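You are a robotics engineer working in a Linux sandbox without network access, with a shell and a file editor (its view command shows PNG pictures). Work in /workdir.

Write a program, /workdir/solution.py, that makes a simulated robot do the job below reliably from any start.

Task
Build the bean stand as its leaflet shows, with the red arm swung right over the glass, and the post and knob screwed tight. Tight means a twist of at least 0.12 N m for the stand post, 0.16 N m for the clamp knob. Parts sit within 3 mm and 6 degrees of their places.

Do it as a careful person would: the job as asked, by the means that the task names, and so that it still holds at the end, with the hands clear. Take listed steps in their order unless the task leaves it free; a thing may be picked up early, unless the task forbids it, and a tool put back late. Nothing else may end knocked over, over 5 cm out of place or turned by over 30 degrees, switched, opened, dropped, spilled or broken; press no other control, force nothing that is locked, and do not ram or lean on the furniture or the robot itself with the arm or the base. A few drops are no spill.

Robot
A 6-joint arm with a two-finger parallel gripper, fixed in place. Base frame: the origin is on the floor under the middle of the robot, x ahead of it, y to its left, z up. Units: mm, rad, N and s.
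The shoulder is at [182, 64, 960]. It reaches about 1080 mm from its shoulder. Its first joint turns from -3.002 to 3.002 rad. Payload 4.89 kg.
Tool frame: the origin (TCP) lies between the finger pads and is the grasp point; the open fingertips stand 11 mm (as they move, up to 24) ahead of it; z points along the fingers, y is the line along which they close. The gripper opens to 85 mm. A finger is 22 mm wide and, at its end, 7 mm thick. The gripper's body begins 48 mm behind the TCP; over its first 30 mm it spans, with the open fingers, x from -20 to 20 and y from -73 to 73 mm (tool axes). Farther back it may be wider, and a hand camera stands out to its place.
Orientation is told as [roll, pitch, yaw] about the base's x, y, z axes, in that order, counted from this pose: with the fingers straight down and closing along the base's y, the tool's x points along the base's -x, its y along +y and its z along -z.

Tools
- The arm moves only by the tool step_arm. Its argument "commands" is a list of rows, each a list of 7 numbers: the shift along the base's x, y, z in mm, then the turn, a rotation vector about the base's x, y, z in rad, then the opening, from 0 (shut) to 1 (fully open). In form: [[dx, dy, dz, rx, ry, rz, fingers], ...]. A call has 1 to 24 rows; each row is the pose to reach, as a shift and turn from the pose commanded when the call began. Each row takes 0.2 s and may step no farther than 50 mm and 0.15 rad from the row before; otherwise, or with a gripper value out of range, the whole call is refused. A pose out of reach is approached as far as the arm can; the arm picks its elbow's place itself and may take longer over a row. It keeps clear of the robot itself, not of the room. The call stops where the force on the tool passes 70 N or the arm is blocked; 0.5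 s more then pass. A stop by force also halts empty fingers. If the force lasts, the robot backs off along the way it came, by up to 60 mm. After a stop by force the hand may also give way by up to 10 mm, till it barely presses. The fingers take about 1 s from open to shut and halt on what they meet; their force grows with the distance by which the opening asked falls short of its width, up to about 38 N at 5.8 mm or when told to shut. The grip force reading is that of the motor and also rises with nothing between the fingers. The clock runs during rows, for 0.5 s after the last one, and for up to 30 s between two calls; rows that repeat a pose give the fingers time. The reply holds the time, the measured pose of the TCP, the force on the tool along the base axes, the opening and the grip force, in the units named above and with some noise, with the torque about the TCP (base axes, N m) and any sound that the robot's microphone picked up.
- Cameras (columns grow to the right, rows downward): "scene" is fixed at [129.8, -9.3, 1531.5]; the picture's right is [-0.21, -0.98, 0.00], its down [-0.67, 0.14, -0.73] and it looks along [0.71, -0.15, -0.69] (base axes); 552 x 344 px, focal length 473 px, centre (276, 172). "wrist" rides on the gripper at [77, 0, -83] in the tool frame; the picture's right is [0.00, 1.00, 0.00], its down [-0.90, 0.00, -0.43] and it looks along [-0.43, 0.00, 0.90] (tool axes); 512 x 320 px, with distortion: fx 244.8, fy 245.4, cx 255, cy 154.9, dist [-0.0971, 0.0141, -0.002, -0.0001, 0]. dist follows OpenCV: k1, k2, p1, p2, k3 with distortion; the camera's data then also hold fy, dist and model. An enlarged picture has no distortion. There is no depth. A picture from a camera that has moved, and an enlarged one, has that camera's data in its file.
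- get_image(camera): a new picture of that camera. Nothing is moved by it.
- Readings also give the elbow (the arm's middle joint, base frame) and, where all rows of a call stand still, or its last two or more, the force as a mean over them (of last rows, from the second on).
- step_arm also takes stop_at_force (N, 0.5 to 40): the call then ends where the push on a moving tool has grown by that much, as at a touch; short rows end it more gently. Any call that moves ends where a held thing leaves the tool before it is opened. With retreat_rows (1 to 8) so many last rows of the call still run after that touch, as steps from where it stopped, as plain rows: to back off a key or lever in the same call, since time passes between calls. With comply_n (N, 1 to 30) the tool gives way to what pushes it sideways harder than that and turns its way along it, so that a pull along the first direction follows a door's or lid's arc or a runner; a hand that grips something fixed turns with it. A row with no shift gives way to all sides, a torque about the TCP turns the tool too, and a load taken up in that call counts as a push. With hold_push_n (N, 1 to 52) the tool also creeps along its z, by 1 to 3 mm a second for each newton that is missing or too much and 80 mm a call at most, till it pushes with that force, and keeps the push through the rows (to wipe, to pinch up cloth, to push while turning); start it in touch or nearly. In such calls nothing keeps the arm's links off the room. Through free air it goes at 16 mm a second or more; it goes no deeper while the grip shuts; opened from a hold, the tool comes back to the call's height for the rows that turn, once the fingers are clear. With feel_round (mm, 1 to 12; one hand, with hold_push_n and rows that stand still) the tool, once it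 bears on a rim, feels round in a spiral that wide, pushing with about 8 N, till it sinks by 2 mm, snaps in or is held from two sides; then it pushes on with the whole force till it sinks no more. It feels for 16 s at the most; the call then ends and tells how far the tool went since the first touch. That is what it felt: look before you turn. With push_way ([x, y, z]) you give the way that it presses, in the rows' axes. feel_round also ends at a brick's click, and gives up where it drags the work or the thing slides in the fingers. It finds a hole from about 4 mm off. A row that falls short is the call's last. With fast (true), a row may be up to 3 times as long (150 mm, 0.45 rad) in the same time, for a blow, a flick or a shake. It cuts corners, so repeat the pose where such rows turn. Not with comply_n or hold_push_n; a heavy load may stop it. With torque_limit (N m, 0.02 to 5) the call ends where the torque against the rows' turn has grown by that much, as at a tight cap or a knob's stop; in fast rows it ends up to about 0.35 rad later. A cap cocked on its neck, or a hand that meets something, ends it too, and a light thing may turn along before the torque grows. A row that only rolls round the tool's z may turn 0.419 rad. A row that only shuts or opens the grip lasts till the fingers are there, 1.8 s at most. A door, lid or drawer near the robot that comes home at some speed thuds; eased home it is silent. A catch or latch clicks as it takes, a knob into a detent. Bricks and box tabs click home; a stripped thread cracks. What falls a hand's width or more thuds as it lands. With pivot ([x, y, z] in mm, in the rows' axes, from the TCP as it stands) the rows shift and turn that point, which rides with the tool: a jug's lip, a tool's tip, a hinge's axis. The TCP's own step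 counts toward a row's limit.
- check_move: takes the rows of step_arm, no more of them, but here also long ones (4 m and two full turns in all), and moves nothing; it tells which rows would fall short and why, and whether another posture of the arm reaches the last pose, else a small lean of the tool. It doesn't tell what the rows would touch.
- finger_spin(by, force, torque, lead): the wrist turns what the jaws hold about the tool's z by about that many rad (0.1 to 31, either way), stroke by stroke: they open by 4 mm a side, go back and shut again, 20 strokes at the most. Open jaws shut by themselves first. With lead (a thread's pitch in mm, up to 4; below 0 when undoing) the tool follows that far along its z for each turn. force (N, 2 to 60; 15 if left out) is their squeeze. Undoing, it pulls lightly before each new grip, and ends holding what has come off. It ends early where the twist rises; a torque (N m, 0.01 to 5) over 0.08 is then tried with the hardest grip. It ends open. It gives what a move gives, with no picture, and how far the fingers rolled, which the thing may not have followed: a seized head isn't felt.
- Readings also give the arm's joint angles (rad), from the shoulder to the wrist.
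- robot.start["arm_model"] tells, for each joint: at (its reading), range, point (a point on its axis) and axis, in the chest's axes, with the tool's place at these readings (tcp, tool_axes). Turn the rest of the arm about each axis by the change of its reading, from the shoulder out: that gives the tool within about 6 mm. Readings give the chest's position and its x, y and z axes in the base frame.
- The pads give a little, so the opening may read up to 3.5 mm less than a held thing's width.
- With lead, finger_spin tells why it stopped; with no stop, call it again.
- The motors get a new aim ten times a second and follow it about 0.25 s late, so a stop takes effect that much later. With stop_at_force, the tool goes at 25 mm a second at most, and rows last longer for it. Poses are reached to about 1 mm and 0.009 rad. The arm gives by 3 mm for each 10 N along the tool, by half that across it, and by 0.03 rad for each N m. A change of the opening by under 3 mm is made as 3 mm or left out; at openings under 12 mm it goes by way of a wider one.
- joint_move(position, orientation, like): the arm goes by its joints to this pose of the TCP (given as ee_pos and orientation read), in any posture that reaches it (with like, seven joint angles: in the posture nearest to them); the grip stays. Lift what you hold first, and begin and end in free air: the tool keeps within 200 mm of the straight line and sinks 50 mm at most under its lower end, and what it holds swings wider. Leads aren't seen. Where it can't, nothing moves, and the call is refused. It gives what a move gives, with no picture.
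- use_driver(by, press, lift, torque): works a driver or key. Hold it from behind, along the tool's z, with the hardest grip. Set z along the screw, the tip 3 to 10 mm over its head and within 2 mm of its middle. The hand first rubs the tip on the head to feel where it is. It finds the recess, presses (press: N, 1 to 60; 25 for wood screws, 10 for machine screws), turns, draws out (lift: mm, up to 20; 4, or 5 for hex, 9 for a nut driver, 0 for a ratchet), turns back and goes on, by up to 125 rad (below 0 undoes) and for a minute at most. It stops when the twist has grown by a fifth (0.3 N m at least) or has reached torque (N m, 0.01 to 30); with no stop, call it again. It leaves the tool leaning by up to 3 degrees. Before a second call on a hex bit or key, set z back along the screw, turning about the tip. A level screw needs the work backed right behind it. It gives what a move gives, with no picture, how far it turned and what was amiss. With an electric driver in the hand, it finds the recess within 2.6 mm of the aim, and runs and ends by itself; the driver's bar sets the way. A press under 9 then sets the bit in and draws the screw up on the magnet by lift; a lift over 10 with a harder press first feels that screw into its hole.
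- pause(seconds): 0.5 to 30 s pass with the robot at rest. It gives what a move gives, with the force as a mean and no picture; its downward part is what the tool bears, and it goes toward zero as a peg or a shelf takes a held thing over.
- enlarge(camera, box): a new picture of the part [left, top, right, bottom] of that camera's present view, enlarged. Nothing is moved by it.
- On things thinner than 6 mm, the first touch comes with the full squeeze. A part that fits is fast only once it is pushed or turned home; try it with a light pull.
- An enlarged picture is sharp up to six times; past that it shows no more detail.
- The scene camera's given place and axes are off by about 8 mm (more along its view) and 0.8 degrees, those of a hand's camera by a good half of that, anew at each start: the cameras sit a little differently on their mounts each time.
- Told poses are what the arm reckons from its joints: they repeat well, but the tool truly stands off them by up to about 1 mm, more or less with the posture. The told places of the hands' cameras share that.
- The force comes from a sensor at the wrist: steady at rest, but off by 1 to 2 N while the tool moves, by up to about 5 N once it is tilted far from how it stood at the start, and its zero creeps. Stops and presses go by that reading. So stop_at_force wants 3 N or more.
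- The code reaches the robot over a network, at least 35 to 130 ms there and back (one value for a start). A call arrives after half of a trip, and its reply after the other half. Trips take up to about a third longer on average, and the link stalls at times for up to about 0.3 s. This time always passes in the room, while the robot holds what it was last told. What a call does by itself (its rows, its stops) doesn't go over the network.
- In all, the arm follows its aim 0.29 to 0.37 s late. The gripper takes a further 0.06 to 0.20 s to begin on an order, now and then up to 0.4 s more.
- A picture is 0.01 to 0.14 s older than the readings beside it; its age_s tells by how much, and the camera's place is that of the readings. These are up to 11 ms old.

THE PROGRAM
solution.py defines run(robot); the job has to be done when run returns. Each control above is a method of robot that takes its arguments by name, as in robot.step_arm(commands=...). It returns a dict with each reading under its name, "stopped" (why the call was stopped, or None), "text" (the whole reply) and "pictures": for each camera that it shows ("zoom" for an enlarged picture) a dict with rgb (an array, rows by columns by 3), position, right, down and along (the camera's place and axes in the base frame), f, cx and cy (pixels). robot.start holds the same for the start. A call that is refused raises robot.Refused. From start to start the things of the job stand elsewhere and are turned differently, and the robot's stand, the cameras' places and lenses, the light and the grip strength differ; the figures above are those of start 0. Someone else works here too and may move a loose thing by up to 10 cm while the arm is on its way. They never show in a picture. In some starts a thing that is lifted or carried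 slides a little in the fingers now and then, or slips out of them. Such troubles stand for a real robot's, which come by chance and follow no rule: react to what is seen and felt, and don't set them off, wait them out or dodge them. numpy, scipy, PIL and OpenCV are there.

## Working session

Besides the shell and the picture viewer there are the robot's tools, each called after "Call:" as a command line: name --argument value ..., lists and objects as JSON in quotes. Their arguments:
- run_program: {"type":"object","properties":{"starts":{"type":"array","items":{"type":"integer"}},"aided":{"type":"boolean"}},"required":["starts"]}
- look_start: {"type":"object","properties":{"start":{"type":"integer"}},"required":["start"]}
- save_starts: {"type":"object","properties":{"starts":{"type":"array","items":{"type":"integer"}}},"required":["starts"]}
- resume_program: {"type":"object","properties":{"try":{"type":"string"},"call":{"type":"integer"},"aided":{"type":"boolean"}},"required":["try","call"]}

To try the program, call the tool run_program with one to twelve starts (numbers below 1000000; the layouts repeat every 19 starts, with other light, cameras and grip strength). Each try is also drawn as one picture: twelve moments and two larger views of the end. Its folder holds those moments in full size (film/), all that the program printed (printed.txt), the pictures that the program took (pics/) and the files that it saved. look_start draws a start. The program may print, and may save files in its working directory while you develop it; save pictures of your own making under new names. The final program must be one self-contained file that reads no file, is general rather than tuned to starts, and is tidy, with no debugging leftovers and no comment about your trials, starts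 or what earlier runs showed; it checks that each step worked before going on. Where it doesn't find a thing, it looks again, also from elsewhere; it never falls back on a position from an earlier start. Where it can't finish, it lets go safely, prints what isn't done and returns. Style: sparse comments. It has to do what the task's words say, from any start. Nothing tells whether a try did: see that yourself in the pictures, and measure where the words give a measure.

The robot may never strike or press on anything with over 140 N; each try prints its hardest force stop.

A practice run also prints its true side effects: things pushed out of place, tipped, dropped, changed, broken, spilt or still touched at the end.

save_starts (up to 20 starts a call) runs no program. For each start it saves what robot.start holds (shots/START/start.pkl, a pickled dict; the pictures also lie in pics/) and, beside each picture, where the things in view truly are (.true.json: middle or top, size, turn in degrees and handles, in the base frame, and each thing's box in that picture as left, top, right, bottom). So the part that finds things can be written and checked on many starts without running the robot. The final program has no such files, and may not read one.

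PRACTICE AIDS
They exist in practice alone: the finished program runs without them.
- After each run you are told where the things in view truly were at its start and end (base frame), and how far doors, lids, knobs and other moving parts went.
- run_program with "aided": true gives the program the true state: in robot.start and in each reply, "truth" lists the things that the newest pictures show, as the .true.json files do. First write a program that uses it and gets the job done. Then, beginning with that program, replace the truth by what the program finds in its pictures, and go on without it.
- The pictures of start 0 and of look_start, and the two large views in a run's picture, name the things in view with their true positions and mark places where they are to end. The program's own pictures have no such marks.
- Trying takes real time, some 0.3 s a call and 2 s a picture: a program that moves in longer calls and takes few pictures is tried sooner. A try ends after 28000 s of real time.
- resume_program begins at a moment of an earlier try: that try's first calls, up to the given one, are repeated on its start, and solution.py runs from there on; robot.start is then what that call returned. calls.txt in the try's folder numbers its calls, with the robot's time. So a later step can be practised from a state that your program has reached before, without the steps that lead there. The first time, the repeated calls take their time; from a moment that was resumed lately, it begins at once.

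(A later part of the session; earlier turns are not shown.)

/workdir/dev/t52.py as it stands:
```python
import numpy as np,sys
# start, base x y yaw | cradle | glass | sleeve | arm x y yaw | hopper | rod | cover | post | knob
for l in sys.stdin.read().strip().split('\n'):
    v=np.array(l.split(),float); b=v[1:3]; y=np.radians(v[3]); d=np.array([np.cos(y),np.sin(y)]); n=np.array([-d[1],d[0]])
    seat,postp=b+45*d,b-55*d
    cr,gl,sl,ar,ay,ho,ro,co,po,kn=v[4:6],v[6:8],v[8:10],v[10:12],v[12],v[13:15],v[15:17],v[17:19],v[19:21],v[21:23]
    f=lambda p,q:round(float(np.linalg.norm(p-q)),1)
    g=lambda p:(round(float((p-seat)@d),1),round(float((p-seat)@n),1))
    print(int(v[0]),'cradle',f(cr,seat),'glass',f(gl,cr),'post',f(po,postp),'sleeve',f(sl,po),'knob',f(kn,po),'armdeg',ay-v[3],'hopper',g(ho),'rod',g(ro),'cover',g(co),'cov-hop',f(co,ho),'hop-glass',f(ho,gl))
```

Call:
run_program --starts '[110,221,332,443,554,665,776,887,998,1109,1220,1331]'

```text
start 110: the program ran to its end; ended at 1117 s after 546 calls; force stops 0; side effects: none; picture: runs/074_start110/film.png
truly, at the start (base frame, mm): stand base middle [814.0, 57.0, 741.0], turned -47.0 degrees; glass cradle middle [947.0, -45.0, 742.0], turned 128.0 degrees; measuring glass middle [870.0, -224.0, 763.0], turned -77.0 degrees; spacer sleeve middle [824.0, -277.0, 745.0], turned -33.0 degrees; swing arm middle [690.0, -9.0, 741.0], turned -58.0 degrees; bean hopper middle [636.0, 214.0, 772.0], turned -119.0 degrees; stopper rod middle [614.0, 105.0, 806.0], turned -45.0 degrees; hopper cover middle [728.0, -187.0, 742.0], turned 103.0 degrees; stand post middle [573.0, 64.0, 800.0], turned -45.0 degrees; clamp knob middle [609.0, -81.0, 741.0], turned 56.0 degrees; red bulb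 middle [361.0, 197.0, 772.0], turned -45.0 degrees; blue bulb middle [418.0, 254.0, 772.0], turned -45.0 degrees; blue bulb adapter middle [422.0, 136.0, 777.0], turned -45.0 degrees; green bulb adapter middle [479.0, 193.0, 777.0], turned -45.0 degrees; dome night light middle [301.0, 258.0, 773.0], turned -45.0 degrees; yellow bulb adapter middle [357.0, 315.0, 777.0], turned -45.0 degrees
truly, at the end (base frame, mm): stand base middle [813.0, 57.0, 741.0], turned -47.0 degrees; glass cradle middle [844.0, 24.0, 756.0], turned 116.0 degrees; measuring glass middle [844.0, 25.0, 781.0], turned -62.0 degrees; spacer sleeve middle [776.0, 98.0, 830.0], turned -30.0 degrees; swing arm middle [812.0, 59.0, 854.0], turned -47.0 degrees; bean hopper middle [844.0, 24.0, 868.0], turned -134.0 degrees; stopper rod middle [845.0, 23.0, 900.0], turned -50.0 degrees; hopper cover middle [845.0, 23.0, 917.0], turned 122.0 degrees; stand post middle [776.0, 97.0, 810.0], turned -69.0 degrees; clamp knob middle [776.0, 97.0, 878.0], turned 76.0 degrees; bean stand leaflet middle [950.0, 179.0, 863.0], turned -45.0 degrees
truly, parts that move: brown mailer left inner wall turns from 90 (shut) to 0 (open) degrees: 0 at the start, 0 to 0 on the way, 0 at the end; brown mailer left wall top turns from 90 (shut) to 0 (open) degrees: 0 at the start, 0 to 0 on the way, 0 at the end; brown mailer left outer wall turns from 90 (shut) to 0 (open) degrees: -0 at the start, -0 to -0 on the way, -0 at the end; brown mailer left front ear turns from 90 (shut) to 0 (open) degrees: -0 at the start, -0 to -0 on the way, -0 at the end; brown mailer left back ear turns from 90 (shut) to 0 (open) degrees: 0 at the start, 0 to 0 on the way, 0 at the end; brown mailer left lid wing turns from 90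 (shut) to 0 (open) degrees: 0 at the start, 0 to 0 on the way, 0 at the end; brown mailer back wall turns from 90 (shut) to 0 (open) degrees: -0 at the start, -0 to -0 on the way, -0 at the end
Trouble: the sleeve is not where it was expected.
The bean stand is built.

start 221: the program ran to its end; ended at 1113 s after 504 calls; force stops 0; side effects: none; picture: runs/074_start221/film.png
truly, at the start (base frame, mm): stand base middle [903.0, 67.0, 741.0], turned -63.0 degrees; glass cradle middle [1070.0, -40.0, 742.0], turned 26.0 degrees; measuring glass middle [920.0, -193.0, 763.0], turned -80.0 degrees; spacer sleeve middle [624.0, 65.0, 745.0], turned -28.0 degrees; swing arm middle [795.0, -4.0, 741.0], turned -52.0 degrees; bean hopper middle [643.0, 173.0, 772.0], turned 52.0 degrees; stopper rod middle [720.0, 140.0, 806.0], turned -45.0 degrees; hopper cover middle [786.0, -119.0, 742.0], turned 149.0 degrees; stand post middle [679.0, 99.0, 800.0], turned -45.0 degrees; clamp knob middle [723.0, -70.0, 741.0], turned -39.0 degrees; blue bulb middle [524.0, 289.0, 772.0], turned -45.0 degrees; red bulb middle [467.0, 233.0, 772.0], turned -45.0 degrees; green bulb adapter middle [585.0, 228.0, 777.0], turned -45.0 degrees; blue bulb adapter middle [528.0, 172.0, 777.0], turned -45.0 degrees; dome night light middle [407.0, 293.0, 773.0], turned -45.0 degrees; yellow bulb adapter middle [463.0, 350.0, 777.0], turned -45.0 degrees
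truly, at the end (base frame, mm): stand base middle [902.0, 67.0, 741.0], turned -62.0 degrees; glass cradle middle [923.0, 26.0, 756.0], turned 21.0 degrees; measuring glass middle [923.0, 26.0, 781.0], turned -56.0 degrees; spacer sleeve middle [877.0, 115.0, 830.0], turned -53.0 degrees; swing arm middle [902.0, 68.0, 854.0], turned -62.0 degrees; bean hopper middle [923.0, 26.0, 868.0], turned 55.0 degrees; stopper rod middle [923.0, 24.0, 900.0], turned -52.0 degrees; hopper cover middle [923.0, 24.0, 917.0], turned 162.0 degrees; stand post middle [877.0, 115.0, 810.0], turned -117.0 degrees; clamp knob middle [877.0, 115.0, 878.0], turned -16.0 degrees; bean stand leaflet middle [1071.0, 200.0, 863.0], turned -46.0 degrees
truly, parts that move: brown mailer left inner wall turns from 90 (shut) to 0 (open) degrees: 0 at the start, 0 to 0 on the way, 0 at the end; brown mailer left lid wing turns from 90 (shut) to 0 (open) degrees: 0 at the start, 0 to 0 on the way, 0 at the end; brown mailer left back ear turns from 90 (shut) to 0 (open) degrees: 0 at the start, 0 to 0 on the way, 0 at the end; brown mailer left wall top turns from 90 (shut) to 0 (open) degrees: 0 at the start, 0 to 0 on the way, 0 at the end; brown mailer left outer wall turns from 90 (shut) to 0 (open) degrees: -0 at the start, -0 to -0 on the way, -0 at the end; brown mailer left front ear turns from 90 (shut) to 0 (open) degrees: -0 at the start, -0 to -0 on the way, -0 at the end
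Trouble: the glass is not where it was expected.
The bean stand is built.

start 332: the program ran to its end; ended at 1133 s after 599 calls; force stops 0; side effects: none; picture: runs/074_start332/film.png
truly, at the start (base frame, mm): stand base middle [860.0, 6.0, 741.0], turned 149.0 degrees; glass cradle middle [933.0, -220.0, 742.0], turned -63.0 degrees; measuring glass middle [796.0, -135.0, 763.0], turned -117.0 degrees; spacer sleeve middle [716.0, -164.0, 745.0], turned 88.0 degrees; swing arm middle [679.0, -61.0, 741.0], turned 14.0 degrees; bean hopper middle [521.0, 60.0, 772.0], turned -93.0 degrees; stopper rod middle [649.0, 69.0, 806.0], turned -45.0 degrees; hopper cover middle [1047.0, -192.0, 742.0], turned -67.0 degrees; stand post middle [608.0, 28.0, 800.0], turned -45.0 degrees; clamp knob middle [735.0, -227.0, 741.0], turned 132.0 degrees; green bulb adapter middle [514.0, 158.0, 777.0], turned -45.0 degrees; blue bulb adapter middle [457.0, 101.0, 777.0], turned -45.0 degrees; blue bulb middle [453.0, 218.0, 772.0], turned -45.0 degrees; red bulb middle [397.0, 162.0, 772.0], turned -45.0 degrees; yellow bulb adapter middle [392.0, 279.0, 777.0], turned -45.0 degrees; dome night light middle [336.0, 223.0, 773.0], turned -45.0 degrees
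truly, at the end (base frame, mm): stand base middle [860.0, 6.0, 741.0], turned 149.0 degrees; glass cradle middle [822.0, 29.0, 756.0], turned -49.0 degrees; measuring glass middle [822.0, 29.0, 781.0], turned -105.0 degrees; spacer sleeve middle [907.0, -22.0, 830.0], turned 114.0 degrees; swing arm middle [862.0, 5.0, 854.0], turned 148.0 degrees; bean hopper middle [821.0, 29.0, 868.0], turned -62.0 degrees; stopper rod middle [820.0, 29.0, 900.0], turned -44.0 degrees; hopper cover middle [821.0, 30.0, 917.0], turned -64.0 degrees; stand post middle [907.0, -22.0, 810.0], turned -74.0 degrees; clamp knob middle [907.0, -22.0, 878.0], turned 155.0 degrees; bean stand leaflet middle [970.0, 158.0, 863.0], turned -45.0 degrees; green bulb adapter middle [514.0, 158.0, 777.0], turned -45.0 degrees
truly, parts that move: brown mailer left inner wall turns from 90 (shut) to 0 (open) degrees: 0 at the start, 0 to 0 on the way, 0 at the end; brown mailer left wall top turns from 90 (shut) to 0 (open) degrees: 0 at the start, 0 to 0 on the way, 0 at the end; brown mailer left outer wall turns from 90 (shut) to 0 (open) degrees: -0 at the start, -0 to -0 on the way, -0 at the end; brown mailer left back ear turns from 90 (shut) to 0 (open) degrees: 0 at the start, 0 to 0 on the way, 0 at the end; brown mailer left lid wing turns from 90 (shut) to 0 (open) degrees: 0 at the start, 0 to 0 on the way, 0 at the end
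The bean stand is built.

start 443: the program ran to its end; ended at 1175 s after 599 calls; force stops 0; side effects: none; picture: runs/074_start443/film.png
truly, at the start (base frame, mm): stand base middle [842.0, 159.0, 741.0], turned 130.0 degrees; glass cradle middle [936.0, -121.0, 742.0], turned -36.0 degrees; measuring glass middle [925.0, 10.0, 763.0], turned -95.0 degrees; spacer sleeve middle [510.0, 173.0, 745.0], turned 163.0 degrees; swing arm middle [728.0, 90.0, 741.0], turned -38.0 degrees; bean hopper middle [700.0, 262.0, 778.0], turned -45.0 degrees; stopper rod middle [649.0, 211.0, 806.0], turned -45.0 degrees; hopper cover middle [791.0, -56.0, 742.0], turned -44.0 degrees; stand post middle [608.0, 170.0, 800.0], turned -45.0 degrees; clamp knob middle [638.0, 27.0, 741.0], turned -6.0 degrees
truly, at the end (base frame, mm): stand base middle [842.0, 159.0, 741.0], turned 130.0 degrees; glass cradle middle [813.0, 192.0, 756.0], turned 0.0 degrees; measuring glass middle [812.0, 192.0, 781.0], turned -82.0 degrees; spacer sleeve middle [876.0, 116.0, 830.0], turned 179.0 degrees; swing arm middle [843.0, 157.0, 854.0], turned 129.0 degrees; bean hopper middle [813.0, 193.0, 868.0], turned -52.0 degrees; stopper rod middle [812.0, 194.0, 900.0], turned -48.0 degrees; hopper cover middle [811.0, 196.0, 917.0], turned -26.0 degrees; stand post middle [877.0, 116.0, 810.0], turned -65.0 degrees; clamp knob middle [877.0, 116.0, 878.0], turned 0.0 degrees; bean stand leaflet middle [1008.0, 241.0, 863.0], turned -46.0 degrees; green bulb adapter middle [514.0, 299.0, 777.0], turned -45.0 degrees
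truly, parts that move: brown mailer left inner wall turns from 90 (shut) to 0 (open) degrees: 0 at the start, 0 to 0 on the way, 0 at the end; brown mailer left wall top turns from 90 (shut) to 0 (open) degrees: 0 at the start, 0 to 0 on the way, 0 at the end; brown mailer left outer wall turns from 90 (shut) to 0 (open) degrees: -0 at the start, -0 to -0 on the way, -0 at the end; brown mailer left front ear turns from 90 (shut) to 0 (open) degrees: -0 at the start, -0 to -0 on the way, -0 at the end; brown mailer left back ear turns from 90 (shut) to 0 (open) degrees: 0 at the start, 0 to 0 on the way, 0 at the end
The bean stand is built.

start 554: the program ran to its end; ended at 1030 s after 505 calls; force stops 0; side effects: none; picture: runs/074_start554/film.png
truly, at the start (base frame, mm): stand base middle [770.0, 41.0, 741.0], turned -36.0 degrees; glass cradle middle [894.0, -58.0, 742.0], turned 134.0 degrees; measuring glass middle [904.0, -204.0, 763.0], turned -97.0 degrees; spacer sleeve middle [559.0, -82.0, 745.0], turned -108.0 degrees; swing arm middle [692.0, -104.0, 741.0], turned 57.0 degrees; bean hopper middle [642.0, -24.0, 772.0], turned 124.0 degrees; stopper rod middle [578.0, 69.0, 806.0], turned -45.0 degrees; hopper cover middle [769.0, -267.0, 742.0], turned 42.0 degrees; stand post middle [537.0, 28.0, 800.0], turned -45.0 degrees; clamp knob middle [619.0, -199.0, 741.0], turned -161.0 degrees; green bulb adapter middle [443.0, 158.0, 777.0], turned -45.0 degrees; blue bulb adapter middle [387.0, 101.0, 777.0], turned -45.0 degrees; bean stand leaflet middle [926.0, 134.0, 863.0], turned -45.0 degrees; blue bulb middle [383.0, 218.0, 772.0], turned -45.0 degrees; red bulb middle [326.0, 162.0, 772.0], turned -45.0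 degrees
truly, at the end (base frame, mm): stand base middle [770.0, 41.0, 741.0], turned -36.0 degrees; glass cradle middle [807.0, 14.0, 756.0], turned 131.0 degrees; measuring glass middle [807.0, 14.0, 781.0], turned -85.0 degrees; spacer sleeve middle [726.0, 74.0, 830.0], turned -163.0 degrees; swing arm middle [768.0, 42.0, 854.0], turned -36.0 degrees; bean hopper middle [806.0, 14.0, 868.0], turned 130.0 degrees; stopper rod middle [807.0, 13.0, 900.0], turned -49.0 degrees; hopper cover middle [808.0, 14.0, 916.0], turned 79.0 degrees; stand post middle [725.0, 73.0, 810.0], turned -74.0 degrees; clamp knob middle [725.0, 73.0, 878.0], turned -128.0 degrees; bean stand leaflet middle [926.0, 134.0, 863.0], turned -45.0 degrees
truly, parts that move: brown mailer left inner wall turns from 90 (shut) to 0 (open) degrees: 0 at the start, 0 to 0 on the way, 0 at the end; brown mailer left wall top turns from 90 (shut) to 0 (open) degrees: 0 at the start, 0 to 0 on the way, 0 at the end; brown mailer left outer wall turns from 90 (shut) to 0 (open) degrees: -0 at the start, -0 to -0 on the way, -0 at the end; brown mailer left lid wing turns from 90 (shut) to 0 (open) degrees: 0 at the start, 0 to 0 on the way, 0 at the end; brown mailer left back ear turns from 90 (shut) to 0 (open) degrees: 0 at the start, 0 to 0 on the way, 0 at the end; brown mailer left front ear turns from 90 (shut) to 0 (open) degrees: -0 at the start, -0 to -0 on the way, -0 at the end
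Trouble: the cover is not where it was expected.
The bean stand is built.

start 665: the program ran to its end; ended at 967 s after 459 calls; force stops 0; side effects: none; picture: runs/074_start665/film.png
truly, at the start (base frame, mm): stand base middle [928.0, 89.0, 741.0], turned -51.0 degrees; glass cradle middle [988.0, -206.0, 742.0], turned -1.0 degrees; measuring glass middle [1019.0, -63.0, 763.0], turned -11.0 degrees; spacer sleeve middle [940.0, -95.0, 745.0], turned 146.0 degrees; swing arm middle [806.0, 40.0, 741.0], turned -70.0 degrees; bean hopper middle [641.0, 1.0, 772.0], turned -46.0 degrees; stopper rod middle [720.0, 140.0, 806.0], turned -45.0 degrees; hopper cover middle [759.0, -117.0, 742.0], turned -127.0 degrees; stand post middle [679.0, 99.0, 800.0], turned -45.0 degrees; clamp knob middle [690.0, -80.0, 741.0], turned -118.0 degrees; blue bulb adapter middle [528.0, 172.0, 777.0], turned -45.0 degrees; green bulb adapter middle [585.0, 228.0, 777.0], turned -45.0 degrees; red bulb middle [467.0, 233.0, 772.0], turned -45.0 degrees; blue bulb middle [524.0, 289.0, 772.0], turned -45.0 degrees; dome night light middle [407.0, 293.0, 773.0], turned -45.0 degrees; yellow bulb adapter middle [463.0, 350.0, 777.0], turned -45.0 degrees
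truly, at the end (base frame, mm): stand base middle [928.0, 89.0, 741.0], turned -51.0 degrees; glass cradle middle [957.0, 54.0, 756.0], turned 22.0 degrees; measuring glass middle [957.0, 53.0, 781.0], turned -4.0 degrees; spacer sleeve middle [894.0, 132.0, 830.0], turned 161.0 degrees; swing arm middle [928.0, 91.0, 854.0], turned -51.0 degrees; bean hopper middle [957.0, 54.0, 868.0], turned -39.0 degrees; stopper rod middle [957.0, 53.0, 900.0], turned -50.0 degrees; hopper cover middle [958.0, 54.0, 917.0], turned -112.0 degrees; stand post middle [894.0, 132.0, 810.0], turned -64.0 degrees; clamp knob middle [894.0, 132.0, 878.0], turned -90.0 degrees; bean stand leaflet middle [1056.0, 215.0, 863.0], turned -45.0 degrees
truly, parts that move: brown mailer left inner wall turns from 90 (shut) to 0 (open) degrees: 0 at the start, 0 to 0 on the way, 0 at the end; brown mailer left wall top turns from 90 (shut) to 0 (open) degrees: 0 at the start, 0 to 0 on the way, 0 at the end; brown mailer left outer wall turns from 90 (shut) to 0 (open) degrees: -0 at the start, -0 to -0 on the way, -0 at the end; brown mailer left back ear turns from 90 (shut) to 0 (open) degrees: 0 at the start, 0 to 0 on the way, 0 at the end
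The bean stand is built.

start 776: the program ran to its end; ended at 1159 s after 588 calls; force stops 0; side effects: none; picture: runs/074_start776/film.png
truly, at the start (base frame, mm): stand base middle [836.0, 93.0, 741.0], turned -30.0 degrees; glass cradle middle [1069.0, -98.0, 742.0], turned 62.0 degrees; measuring glass middle [916.0, -82.0, 763.0], turned 118.0 degrees; spacer sleeve middle [739.0, 265.0, 745.0], turned -166.0 degrees; swing arm middle [790.0, -107.0, 741.0], turned -42.0 degrees; bean hopper middle [626.0, -60.0, 772.0], turned 81.0 degrees; stopper rod middle [649.0, 140.0, 806.0], turned -45.0 degrees; hopper cover middle [533.0, 43.0, 742.0], turned 68.0 degrees; stand post middle [608.0, 99.0, 800.0], turned -45.0 degrees; clamp knob middle [725.0, -141.0, 741.0], turned -29.0 degrees
truly, at the end (base frame, mm): stand base middle [836.0, 93.0, 741.0], turned -30.0 degrees; glass cradle middle [875.0, 72.0, 756.0], turned 134.0 degrees; measuring glass middle [876.0, 72.0, 781.0], turned 127.0 degrees; spacer sleeve middle [788.0, 120.0, 830.0], turned 149.0 degrees; swing arm middle [834.0, 94.0, 854.0], turned -30.0 degrees; bean hopper middle [876.0, 71.0, 868.0], turned 96.0 degrees; stopper rod middle [877.0, 70.0, 900.0], turned -51.0 degrees; hopper cover middle [878.0, 70.0, 917.0], turned 52.0 degrees; stand post middle [788.0, 120.0, 810.0], turned -64.0 degrees; clamp knob middle [788.0, 120.0, 878.0], turned -7.0 degrees; bean stand leaflet middle [985.0, 215.0, 863.0], turned -45.0 degrees
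truly, parts that move: brown mailer left inner wall turns from 90 (shut) to 0 (open) degrees: 0 at the start, 0 to 0 on the way, 0 at the end; brown mailer left wall top turns from 90 (shut) to 0 (open) degrees: 0 at the start, 0 to 0 on the way, 0 at the end; brown mailer left outer wall turns from 90 (shut) to 0 (open) degrees: -0 at the start, -0 to -0 on the way, -0 at the end; brown mailer left back ear turns from 90 (shut) to 0 (open) degrees: 0 at the start, 0 to 0 on the way, 0 at the end; brown mailer left lid wing turns from 90 (shut) to 0 (open) degrees: 0 at the start, 0 to 0 on the way, 0 at the end
Trouble: the knob is not where it was expected.
The bean stand is built.

start 887: the program ran to its end; ended at 1129 s after 568 calls; force stops 0; side effects: none; picture: runs/074_start887/film.png
truly, at the start (base frame, mm): stand base middle [975.0, 129.0, 741.0], turned -44.0 degrees; glass cradle middle [1013.0, -176.0, 742.0], turned 145.0 degrees; measuring glass middle [859.0, -59.0, 763.0], turned -6.0 degrees; spacer sleeve middle [924.0, -227.0, 745.0], turned -39.0 degrees; swing arm middle [756.0, 23.0, 741.0], turned -56.0 degrees; bean hopper middle [819.0, 310.0, 772.0], turned 125.0 degrees; stopper rod middle [755.0, 175.0, 806.0], turned -45.0 degrees; hopper cover middle [813.0, 109.0, 742.0], turned -136.0 degrees; stand post middle [714.0, 134.0, 800.0], turned -45.0 degrees; clamp knob middle [590.0, 118.0, 741.0], turned 84.0 degrees
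truly, at the end (base frame, mm): stand base middle [974.0, 129.0, 741.0], turned -44.0 degrees; glass cradle middle [1007.0, 97.0, 756.0], turned 147.0 degrees; measuring glass middle [1007.0, 96.0, 781.0], turned 7.0 degrees; spacer sleeve middle [935.0, 167.0, 830.0], turned -15.0 degrees; swing arm middle [973.0, 130.0, 854.0], turned -44.0 degrees; bean hopper middle [1006.0, 96.0, 868.0], turned 109.0 degrees; stopper rod middle [1007.0, 96.0, 900.0], turned -51.0 degrees; hopper cover middle [1007.0, 96.0, 917.0], turned 111.0 degrees; stand post middle [935.0, 167.0, 810.0], turned -65.0 degrees; clamp knob middle [935.0, 167.0, 878.0], turned 131.0 degrees; bean stand leaflet middle [1092.0, 250.0, 863.0], turned -45.0 degrees; green bulb adapter middle [620.0, 264.0, 777.0], turned -45.0 degrees
truly, parts that move: brown mailer left inner wall turns from 90 (shut) to 0 (open) degrees: 0 at the start, 0 to 0 on the way, 0 at the end; brown mailer left wall top turns from 90 (shut) to 0 (open) degrees: 0 at the start, 0 to 0 on the way, 0 at the end; brown mailer left outer wall turns from 90 (shut) to 0 (open) degrees: -0 at the start, -0 to -0 on the way, -0 at the end; brown mailer left back ear turns from 90 (shut) to 0 (open) degrees: 0 at the start, 0 to 0 on the way, 0 at the end; brown mailer left front ear turns from 90 (shut) to 0 (open) degrees: -0 at the start, -0 to -0 on the way, -0 at the end
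The bean stand is built.

start 998: the program ran to its end; ended at 1034 s after 547 calls; force stops 0; side effects: none; picture: runs/074_start998/film.png
truly, at the start (base frame, mm): stand base middle [911.0, -59.0, 741.0], turned -46.0 degrees; glass cradle middle [997.0, -252.0, 742.0], turned -117.0 degrees; measuring glass middle [897.0, -190.0, 763.0], turned 51.0 degrees; spacer sleeve middle [891.0, -276.0, 745.0], turned 66.0 degrees; swing arm middle [776.0, -111.0, 741.0], turned -58.0 degrees; bean hopper middle [610.0, -60.0, 772.0], turned -105.0 degrees; stopper rod middle [684.0, 34.0, 806.0], turned -45.0 degrees; hopper cover middle [786.0, -289.0, 742.0], turned -111.0 degrees; stand post middle [643.0, -7.0, 800.0], turned -45.0 degrees; clamp knob middle [703.0, -154.0, 741.0], turned -168.0 degrees; blue bulb middle [489.0, 183.0, 772.0], turned -45.0 degrees; yellow bulb adapter middle [428.0, 244.0, 777.0], turned -45.0 degrees; green bulb adapter middle [549.0, 122.0, 777.0], turned -45.0 degrees; lamp strip leaflet middle [657.0, 473.0, 863.0], turned -45.0 degrees; red bulb middle [432.0, 127.0, 772.0], turned -45.0 degrees; dome night light middle [371.0, 187.0, 773.0], turned -45.0 degrees
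truly, at the end (base frame, mm): stand base middle [911.0, -59.0, 741.0], turned -46.0 degrees; glass cradle middle [943.0, -92.0, 756.0], turned -64.0 degrees; measuring glass middle [943.0, -93.0, 781.0], turned 58.0 degrees; spacer sleeve middle [873.0, -20.0, 830.0], turned 77.0 degrees; swing arm middle [910.0, -58.0, 854.0], turned -46.0 degrees; bean hopper middle [942.0, -93.0, 868.0], turned -101.0 degrees; stopper rod middle [942.0, -93.0, 900.0], turned -50.0 degrees; hopper cover middle [942.0, -94.0, 917.0], turned -93.0 degrees; stand post middle [873.0, -20.0, 810.0], turned -102.0 degrees; clamp knob middle [873.0, -20.0, 878.0], turned -157.0 degrees; bean stand leaflet middle [1009.0, 103.0, 863.0], turned -49.0 degrees; lens box middle [1057.0, -315.0, 739.0], turned 43.0 degrees
truly, parts that move: brown mailer left inner wall turns from 90 (shut) to 0 (open) degrees: 0 at the start, 0 to 0 on the way, 0 at the end; brown mailer left wall top turns from 90 (shut) to 0 (open) degrees: 0 at the start, 0 to 0 on the way, 0 at the end; brown mailer left back ear turns from 90 (shut) to 0 (open) degrees: 0 at the start, 0 to 0 on the way, 0 at the end; brown mailer left outer wall turns from 90 (shut) to 0 (open) degrees: -0 at the start, -0 to -0 on the way, -0 at the end; brown mailer left lid wing turns from 90 (shut) to 0 (open) degrees: 0 at the start, 0 to 0 on the way, 0 at the end; brown mailer left front ear turns from 90 (shut) to 0 (open) degrees: -0 at the start, -0 to -0 on the way, -0 at the end
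The bean stand is built.

start 1109: the program ran to its end; ended at 1153 s after 539 calls; force stops 0; side effects: none; picture: runs/074_start1109/film.png
truly, at the start (base frame, mm): stand base middle [861.0, 149.0, 741.0], turned -46.0 degrees; glass cradle middle [878.0, -156.0, 742.0], turned 116.0 degrees; measuring glass middle [943.0, -73.0, 763.0], turned 11.0 degrees; spacer sleeve middle [828.0, -97.0, 745.0], turned 45.0 degrees; swing arm middle [767.0, 36.0, 741.0], turned 112.0 degrees; bean hopper middle [575.0, 110.0, 772.0], turned -13.0 degrees; stopper rod middle [684.0, 175.0, 806.0], turned -45.0 degrees; hopper cover middle [1033.0, -10.0, 742.0], turned 100.0 degrees; stand post middle [643.0, 134.0, 800.0], turned -45.0 degrees; clamp knob middle [677.0, -23.0, 741.0], turned 82.0 degrees; blue bulb adapter middle [493.0, 207.0, 777.0], turned -45.0 degrees
truly, at the end (base frame, mm): stand base middle [861.0, 149.0, 741.0], turned -47.0 degrees; glass cradle middle [893.0, 117.0, 756.0], turned -158.0 degrees; measuring glass middle [893.0, 117.0, 781.0], turned 23.0 degrees; spacer sleeve middle [824.0, 190.0, 830.0], turned 65.0 degrees; swing arm middle [860.0, 151.0, 854.0], turned -47.0 degrees; bean hopper middle [892.0, 117.0, 868.0], turned -12.0 degrees; stopper rod middle [893.0, 117.0, 900.0], turned -53.0 degrees; hopper cover middle [893.0, 116.0, 917.0], turned 107.0 degrees; stand post middle [824.0, 189.0, 810.0], turned -63.0 degrees; clamp knob middle [824.0, 189.0, 878.0], turned 107.0 degrees; bean stand leaflet middle [1044.0, 217.0, 863.0], turned -47.0 degrees
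truly, parts that move: brown mailer left inner wall turns from 90 (shut) to 0 (open) degrees: 0 at the start, 0 to 0 on the way, 0 at the end; brown mailer left wall top turns from 90 (shut) to 0 (open) degrees: 0 at the start, 0 to 0 on the way, 0 at the end; brown mailer left outer wall turns from 90 (shut) to 0 (open) degrees: -0 at the start, -0 to -0 on the way, -0 at the end; brown mailer left back ear turns from 90 (shut) to 0 (open) degrees: 0 at the start, 0 to 0 on the way, 0 at the end; brown mailer left lid wing turns from 90 (shut) to 0 (open) degrees: 0 at the start, 0 to 0 on the way, 0 at the end; brown mailer left front ear turns from 90 (shut) to 0 (open) degrees: -0 at the start, -0 to -0 on the way, -0 at the end
Trouble: the part slipped out of the fingers.
The bean stand is built.

start 1220: the program ran to its end; ended at 1026 s after 479 calls; force stops 0; side effects: none; picture: runs/074_start1220/film.png
truly, at the start (base frame, mm): stand base middle [791.0, 67.0, 741.0], turned -38.0 degrees; glass cradle middle [999.0, -140.0, 742.0], turned 173.0 degrees; measuring glass middle [951.0, -38.0, 763.0], turned -58.0 degrees; spacer sleeve middle [734.0, -44.0, 745.0], turned -5.0 degrees; swing arm middle [626.0, 12.0, 741.0], turned -59.0 degrees; bean hopper middle [506.0, 15.0, 772.0], turned 123.0 degrees; stopper rod middle [578.0, 140.0, 806.0], turned -45.0 degrees; hopper cover middle [783.0, -104.0, 742.0], turned 111.0 degrees; stand post middle [537.0, 99.0, 800.0], turned -45.0 degrees; clamp knob middle [687.0, -127.0, 741.0], turned -26.0 degrees; blue bulb adapter middle [387.0, 172.0, 777.0], turned -45.0 degrees; fuse box middle [884.0, -276.0, 739.0], turned 39.0 degrees; lens box middle [951.0, -209.0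, 739.0], turned 43.0 degrees; bean stand leaflet middle [898.0, 228.0, 863.0], turned -45.0 degrees
truly, at the end (base frame, mm): stand base middle [791.0, 67.0, 741.0], turned -38.0 degrees; glass cradle middle [826.0, 39.0, 756.0], turned 115.0 degrees; measuring glass middle [827.0, 38.0, 781.0], turned -52.0 degrees; spacer sleeve middle [748.0, 101.0, 830.0], turned 6.0 degrees; swing arm middle [789.0, 68.0, 854.0], turned -38.0 degrees; bean hopper middle [826.0, 38.0, 868.0], turned 131.0 degrees; stopper rod middle [827.0, 38.0, 900.0], turned -53.0 degrees; hopper cover middle [827.0, 38.0, 916.0], turned 122.0 degrees; stand post middle [747.0, 101.0, 810.0], turned -66.0 degrees; clamp knob middle [747.0, 101.0, 878.0], turned 4.0 degrees; bean stand leaflet middle [898.0, 228.0, 863.0], turned -45.0 degrees; lens box middle [951.0, -209.0, 739.0], turned 43.0 degrees
truly, parts that move: brown mailer left back ear turns from 90 (shut) to 0 (open) degrees: 0 at the start, 0 to 0 on the way, 0 at the end; brown mailer left lid wing turns from 90 (shut) to 0 (open) degrees: 0 at the start, 0 to 0 on the way, 0 at the end; brown mailer left inner wall turns from 90 (shut) to 0 (open) degrees: 0 at the start, 0 to 0 on the way, 0 at the end; brown mailer left wall top turns from 90 (shut) to 0 (open) degrees: 0 at the start, 0 to 0 on the way, 0 at the end; brown mailer left outer wall turns from 90 (shut) to 0 (open) degrees: -0 at the start, -0 to -0 on the way, -0 at the end; brown mailer left front ear turns from 90 (shut) to 0 (open) degrees: -0 at the start, -0 to -0 on the way, -0 at the end; brown mailer lid turns from 90 (shut) to 0 (open) degrees: -0 at the start, -0 to -0 on the way, -0 at the end
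Trouble: the glass is not where it was expected.
The bean stand is built.

start 1331: the program ran to its end; ended at 1069 s after 489 calls; force stops 0; side effects: none; picture: runs/074_start1331/film.png
truly, at the start (base frame, mm): stand base middle [796.0, 103.0, 741.0], turned -57.0 degrees; glass cradle middle [967.0, -42.0, 742.0], turned 51.0 degrees; measuring glass middle [856.0, -104.0, 763.0], turned -6.0 degrees; spacer sleeve middle [685.0, 327.0, 745.0], turned -40.0 degrees; swing arm middle [744.0, -8.0, 741.0], turned -43.0 degrees; bean hopper middle [609.0, 39.0, 772.0], turned 7.0 degrees; stopper rod middle [614.0, 175.0, 806.0], turned -45.0 degrees; hopper cover middle [782.0, -162.0, 742.0], turned 143.0 degrees; stand post middle [573.0, 134.0, 800.0], turned -45.0 degrees; clamp knob middle [703.0, -85.0, 741.0], turned -122.0 degrees
truly, at the end (base frame, mm): stand base middle [796.0, 103.0, 741.0], turned -57.0 degrees; glass cradle middle [821.0, 65.0, 756.0], turned 57.0 degrees; measuring glass middle [821.0, 64.0, 781.0], turned 6.0 degrees; spacer sleeve middle [766.0, 149.0, 830.0], turned -57.0 degrees; swing arm middle [795.0, 104.0, 854.0], turned -57.0 degrees; bean hopper middle [821.0, 64.0, 868.0], turned 7.0 degrees; stopper rod middle [821.0, 64.0, 900.0], turned -55.0 degrees; hopper cover middle [821.0, 64.0, 917.0], turned 164.0 degrees; stand post middle [766.0, 149.0, 810.0], turned -68.0 degrees; clamp knob middle [766.0, 149.0, 878.0], turned -96.0 degrees; bean stand leaflet middle [952.0, 239.0, 863.0], turned -45.0 degrees; lens box middle [986.0, -173.0, 739.0], turned 43.0 degrees
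truly, parts that move: brown mailer left inner wall turns from 90 (shut) to 0 (open) degrees: 0 at the start, 0 to 0 on the way, 0 at the end; brown mailer left wall top turns from 90 (shut) to 0 (open) degrees: 0 at the start, 0 to 0 on the way, 0 at the end; brown mailer left lid wing turns from 90 (shut) to 0 (open) degrees: 0 at the start, 0 to 0 on the way, 0 at the end; brown mailer left back ear turns from 90 (shut) to 0 (open) degrees: 0 at the start, 0 to 0 on the way, 0 at the end; brown mailer left outer wall turns from 90 (shut) to 0 (open) degrees: -0 at the start, -0 to -0 on the way, -0 at the end; brown mailer left front ear turns from 90 (shut) to 0 (open) degrees: -0 at the start, -0 to -0 on the way, -0 at the end
Trouble: the part slipped out of the fingers.
The bean stand is built.
```

```bash
cd /workdir && python3 dev/t52.py <<'E'
110 813 57 -47 844 24 844 25 776 98 812 59 -47 844 24 845 23 845 23 776 97 776 97
221 902 67 -62 923 26 923 26 877 115 902 68 -62 923 26 923 24 923 24 877 115 877 115
332 860 6 149 822 29 822 29 907 -22 862 5 148 821 29 820 29 821 30 907 -22 907 -22
443 842 159 130 813 192 812 192 876 116 843 157 129 813 193 812 194 811 196 877 116 877 116
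554 770 41 -36 807 14 807 14 726 74 768 42 -36 806 14 807 13 808 14 725 73 725 73
665 928 89 -51 957 54 957 53 894 132 928 91 -51 957 54 957 53 958 54 894 132 894 132
776 836 93 -30 875 72 876 72 788 120 834 94 -30 876 71 877 70 878 70 788 120 788 120
887 974 129 -44 1007 97 1007 96 935 167 973 130 -44 1006 96 1007 96 1007 96 935 167 935 167
998 911 -59 -46 943 -92 943 -93 873 -20 910 -58 -46 942 -93 942 -93 942 -94 873 -20 873 -20
1109 861 149 -47 893 117 893 117 824 190 860 151 -47 892 117 893 117 893 116 824 189 824 189
1220 791 67 -38 826 39 827 38 748 101 789 68 -38 826 38 827 38 827 38 747 101 747 101
1331 796 103 -57 821 65 821 64 766 149 795 104 -57 821 64 821 64 821 64 766 149 766 149
E
cmp solution.py v/final_e.py && cmp solution.py runs/074_start1331/solution.py && echo same
```

```text
110 cradle 0.3 glass 1.0 post 0.6 sleeve 1.0 knob 0.0 armdeg 0.0 hopper (0.3, 0.2) rod (1.7, 0.2) cover (1.7, 0.2) cov-hop 1.4 hop-glass 1.0
221 cradle 1.3 glass 0.0 post 1.0 sleeve 0.0 knob 0.0 armdeg 0.0 hopper (1.1, -0.7) rod (2.8, -1.6) cover (2.8, -1.6) cov-hop 2.0 hop-glass 0.0
332 cradle 0.6 glass 0.0 post 0.4 sleeve 0.0 knob 0.0 armdeg -1.0 hopper (0.3, 0.4) rod (1.1, 0.9) cover (0.8, -0.5) cov-hop 1.0 hop-glass 1.0
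443 cradle 1.5 glass 1.0 post 0.9 sleeve 1.0 knob 0.0 armdeg -1.0 hopper (-0.3, 0.4) rod (1.1, 0.5) cover (3.3, -0.0) cov-hop 3.6 hop-glass 1.4
554 cradle 0.8 glass 0.0 post 0.6 sleeve 1.4 knob 0.0 armdeg 0.0 hopper (-0.0, -0.7) rod (1.4, -0.9) cover (1.6, 0.5) cov-hop 2.0 hop-glass 1.0
665 cradle 0.7 glass 1.0 post 0.7 sleeve 0.0 knob 0.0 armdeg 0.0 hopper (0.5, 0.5) rod (1.2, -0.1) cover (1.1, 1.3) cov-hop 1.0 hop-glass 1.0
776 cradle 1.5 glass 1.0 post 0.6 sleeve 0.0 knob 0.0 armdeg 0.0 hopper (0.6, 0.9) rod (2.0, 0.6) cover (2.9, 1.1) cov-hop 2.2 hop-glass 1.0
887 cradle 1.0 glass 1.0 post 0.6 sleeve 0.0 knob 0.0 armdeg 0.0 hopper (0.9, -1.5) rod (1.7, -0.8) cover (1.7, -0.8) cov-hop 1.0 hop-glass 1.0
998 cradle 1.0 glass 1.0 post 0.6 sleeve 0.0 knob 0.0 armdeg 0.0 hopper (1.0, -1.3) rod (1.0, -1.3) cover (1.7, -2.0) cov-hop 1.0 hop-glass 1.0
1109 cradle 1.6 glass 0.0 post 0.6 sleeve 1.0 knob 0.0 armdeg 0.0 hopper (-0.5, 0.8) rod (0.2, 1.6) cover (1.0, 0.9) cov-hop 1.4 hop-glass 1.0
1220 cradle 0.5 glass 1.4 post 0.7 sleeve 1.0 knob 0.0 armdeg 0.0 hopper (0.4, -1.3) rod (1.2, -0.7) cover (1.2, -0.7) cov-hop 1.0 hop-glass 1.0
1331 cradle 0.6 glass 1.0 post 0.1 sleeve 0.0 knob 0.0 armdeg 0.0 hopper (1.3, -0.3) rod (1.3, -0.3) cover (1.3, -0.3) cov-hop 0.0 hop-glass 0.0
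same
```

View /workdir/runs/074_start443/film.png

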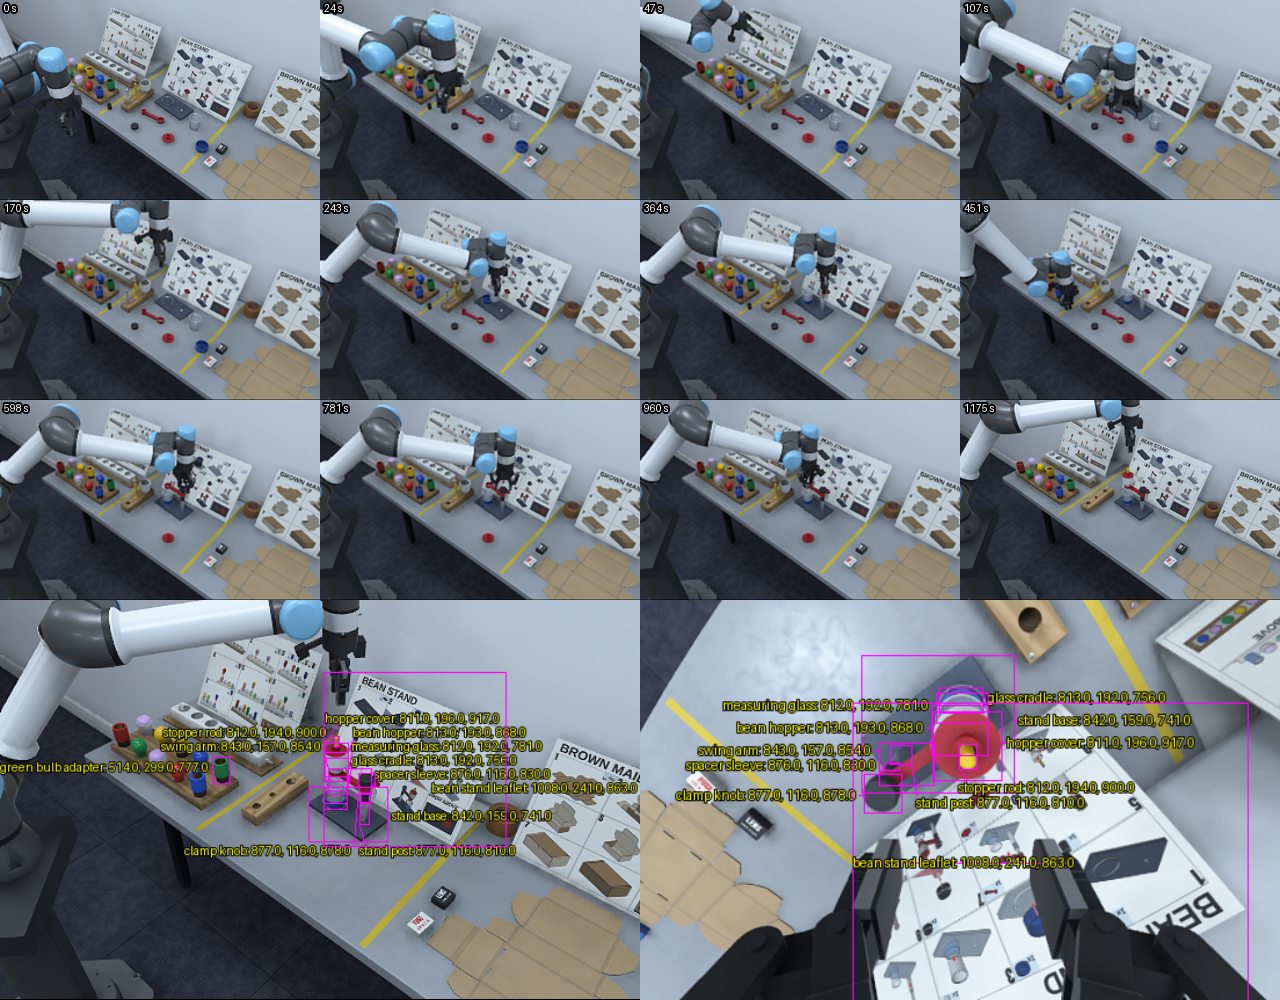

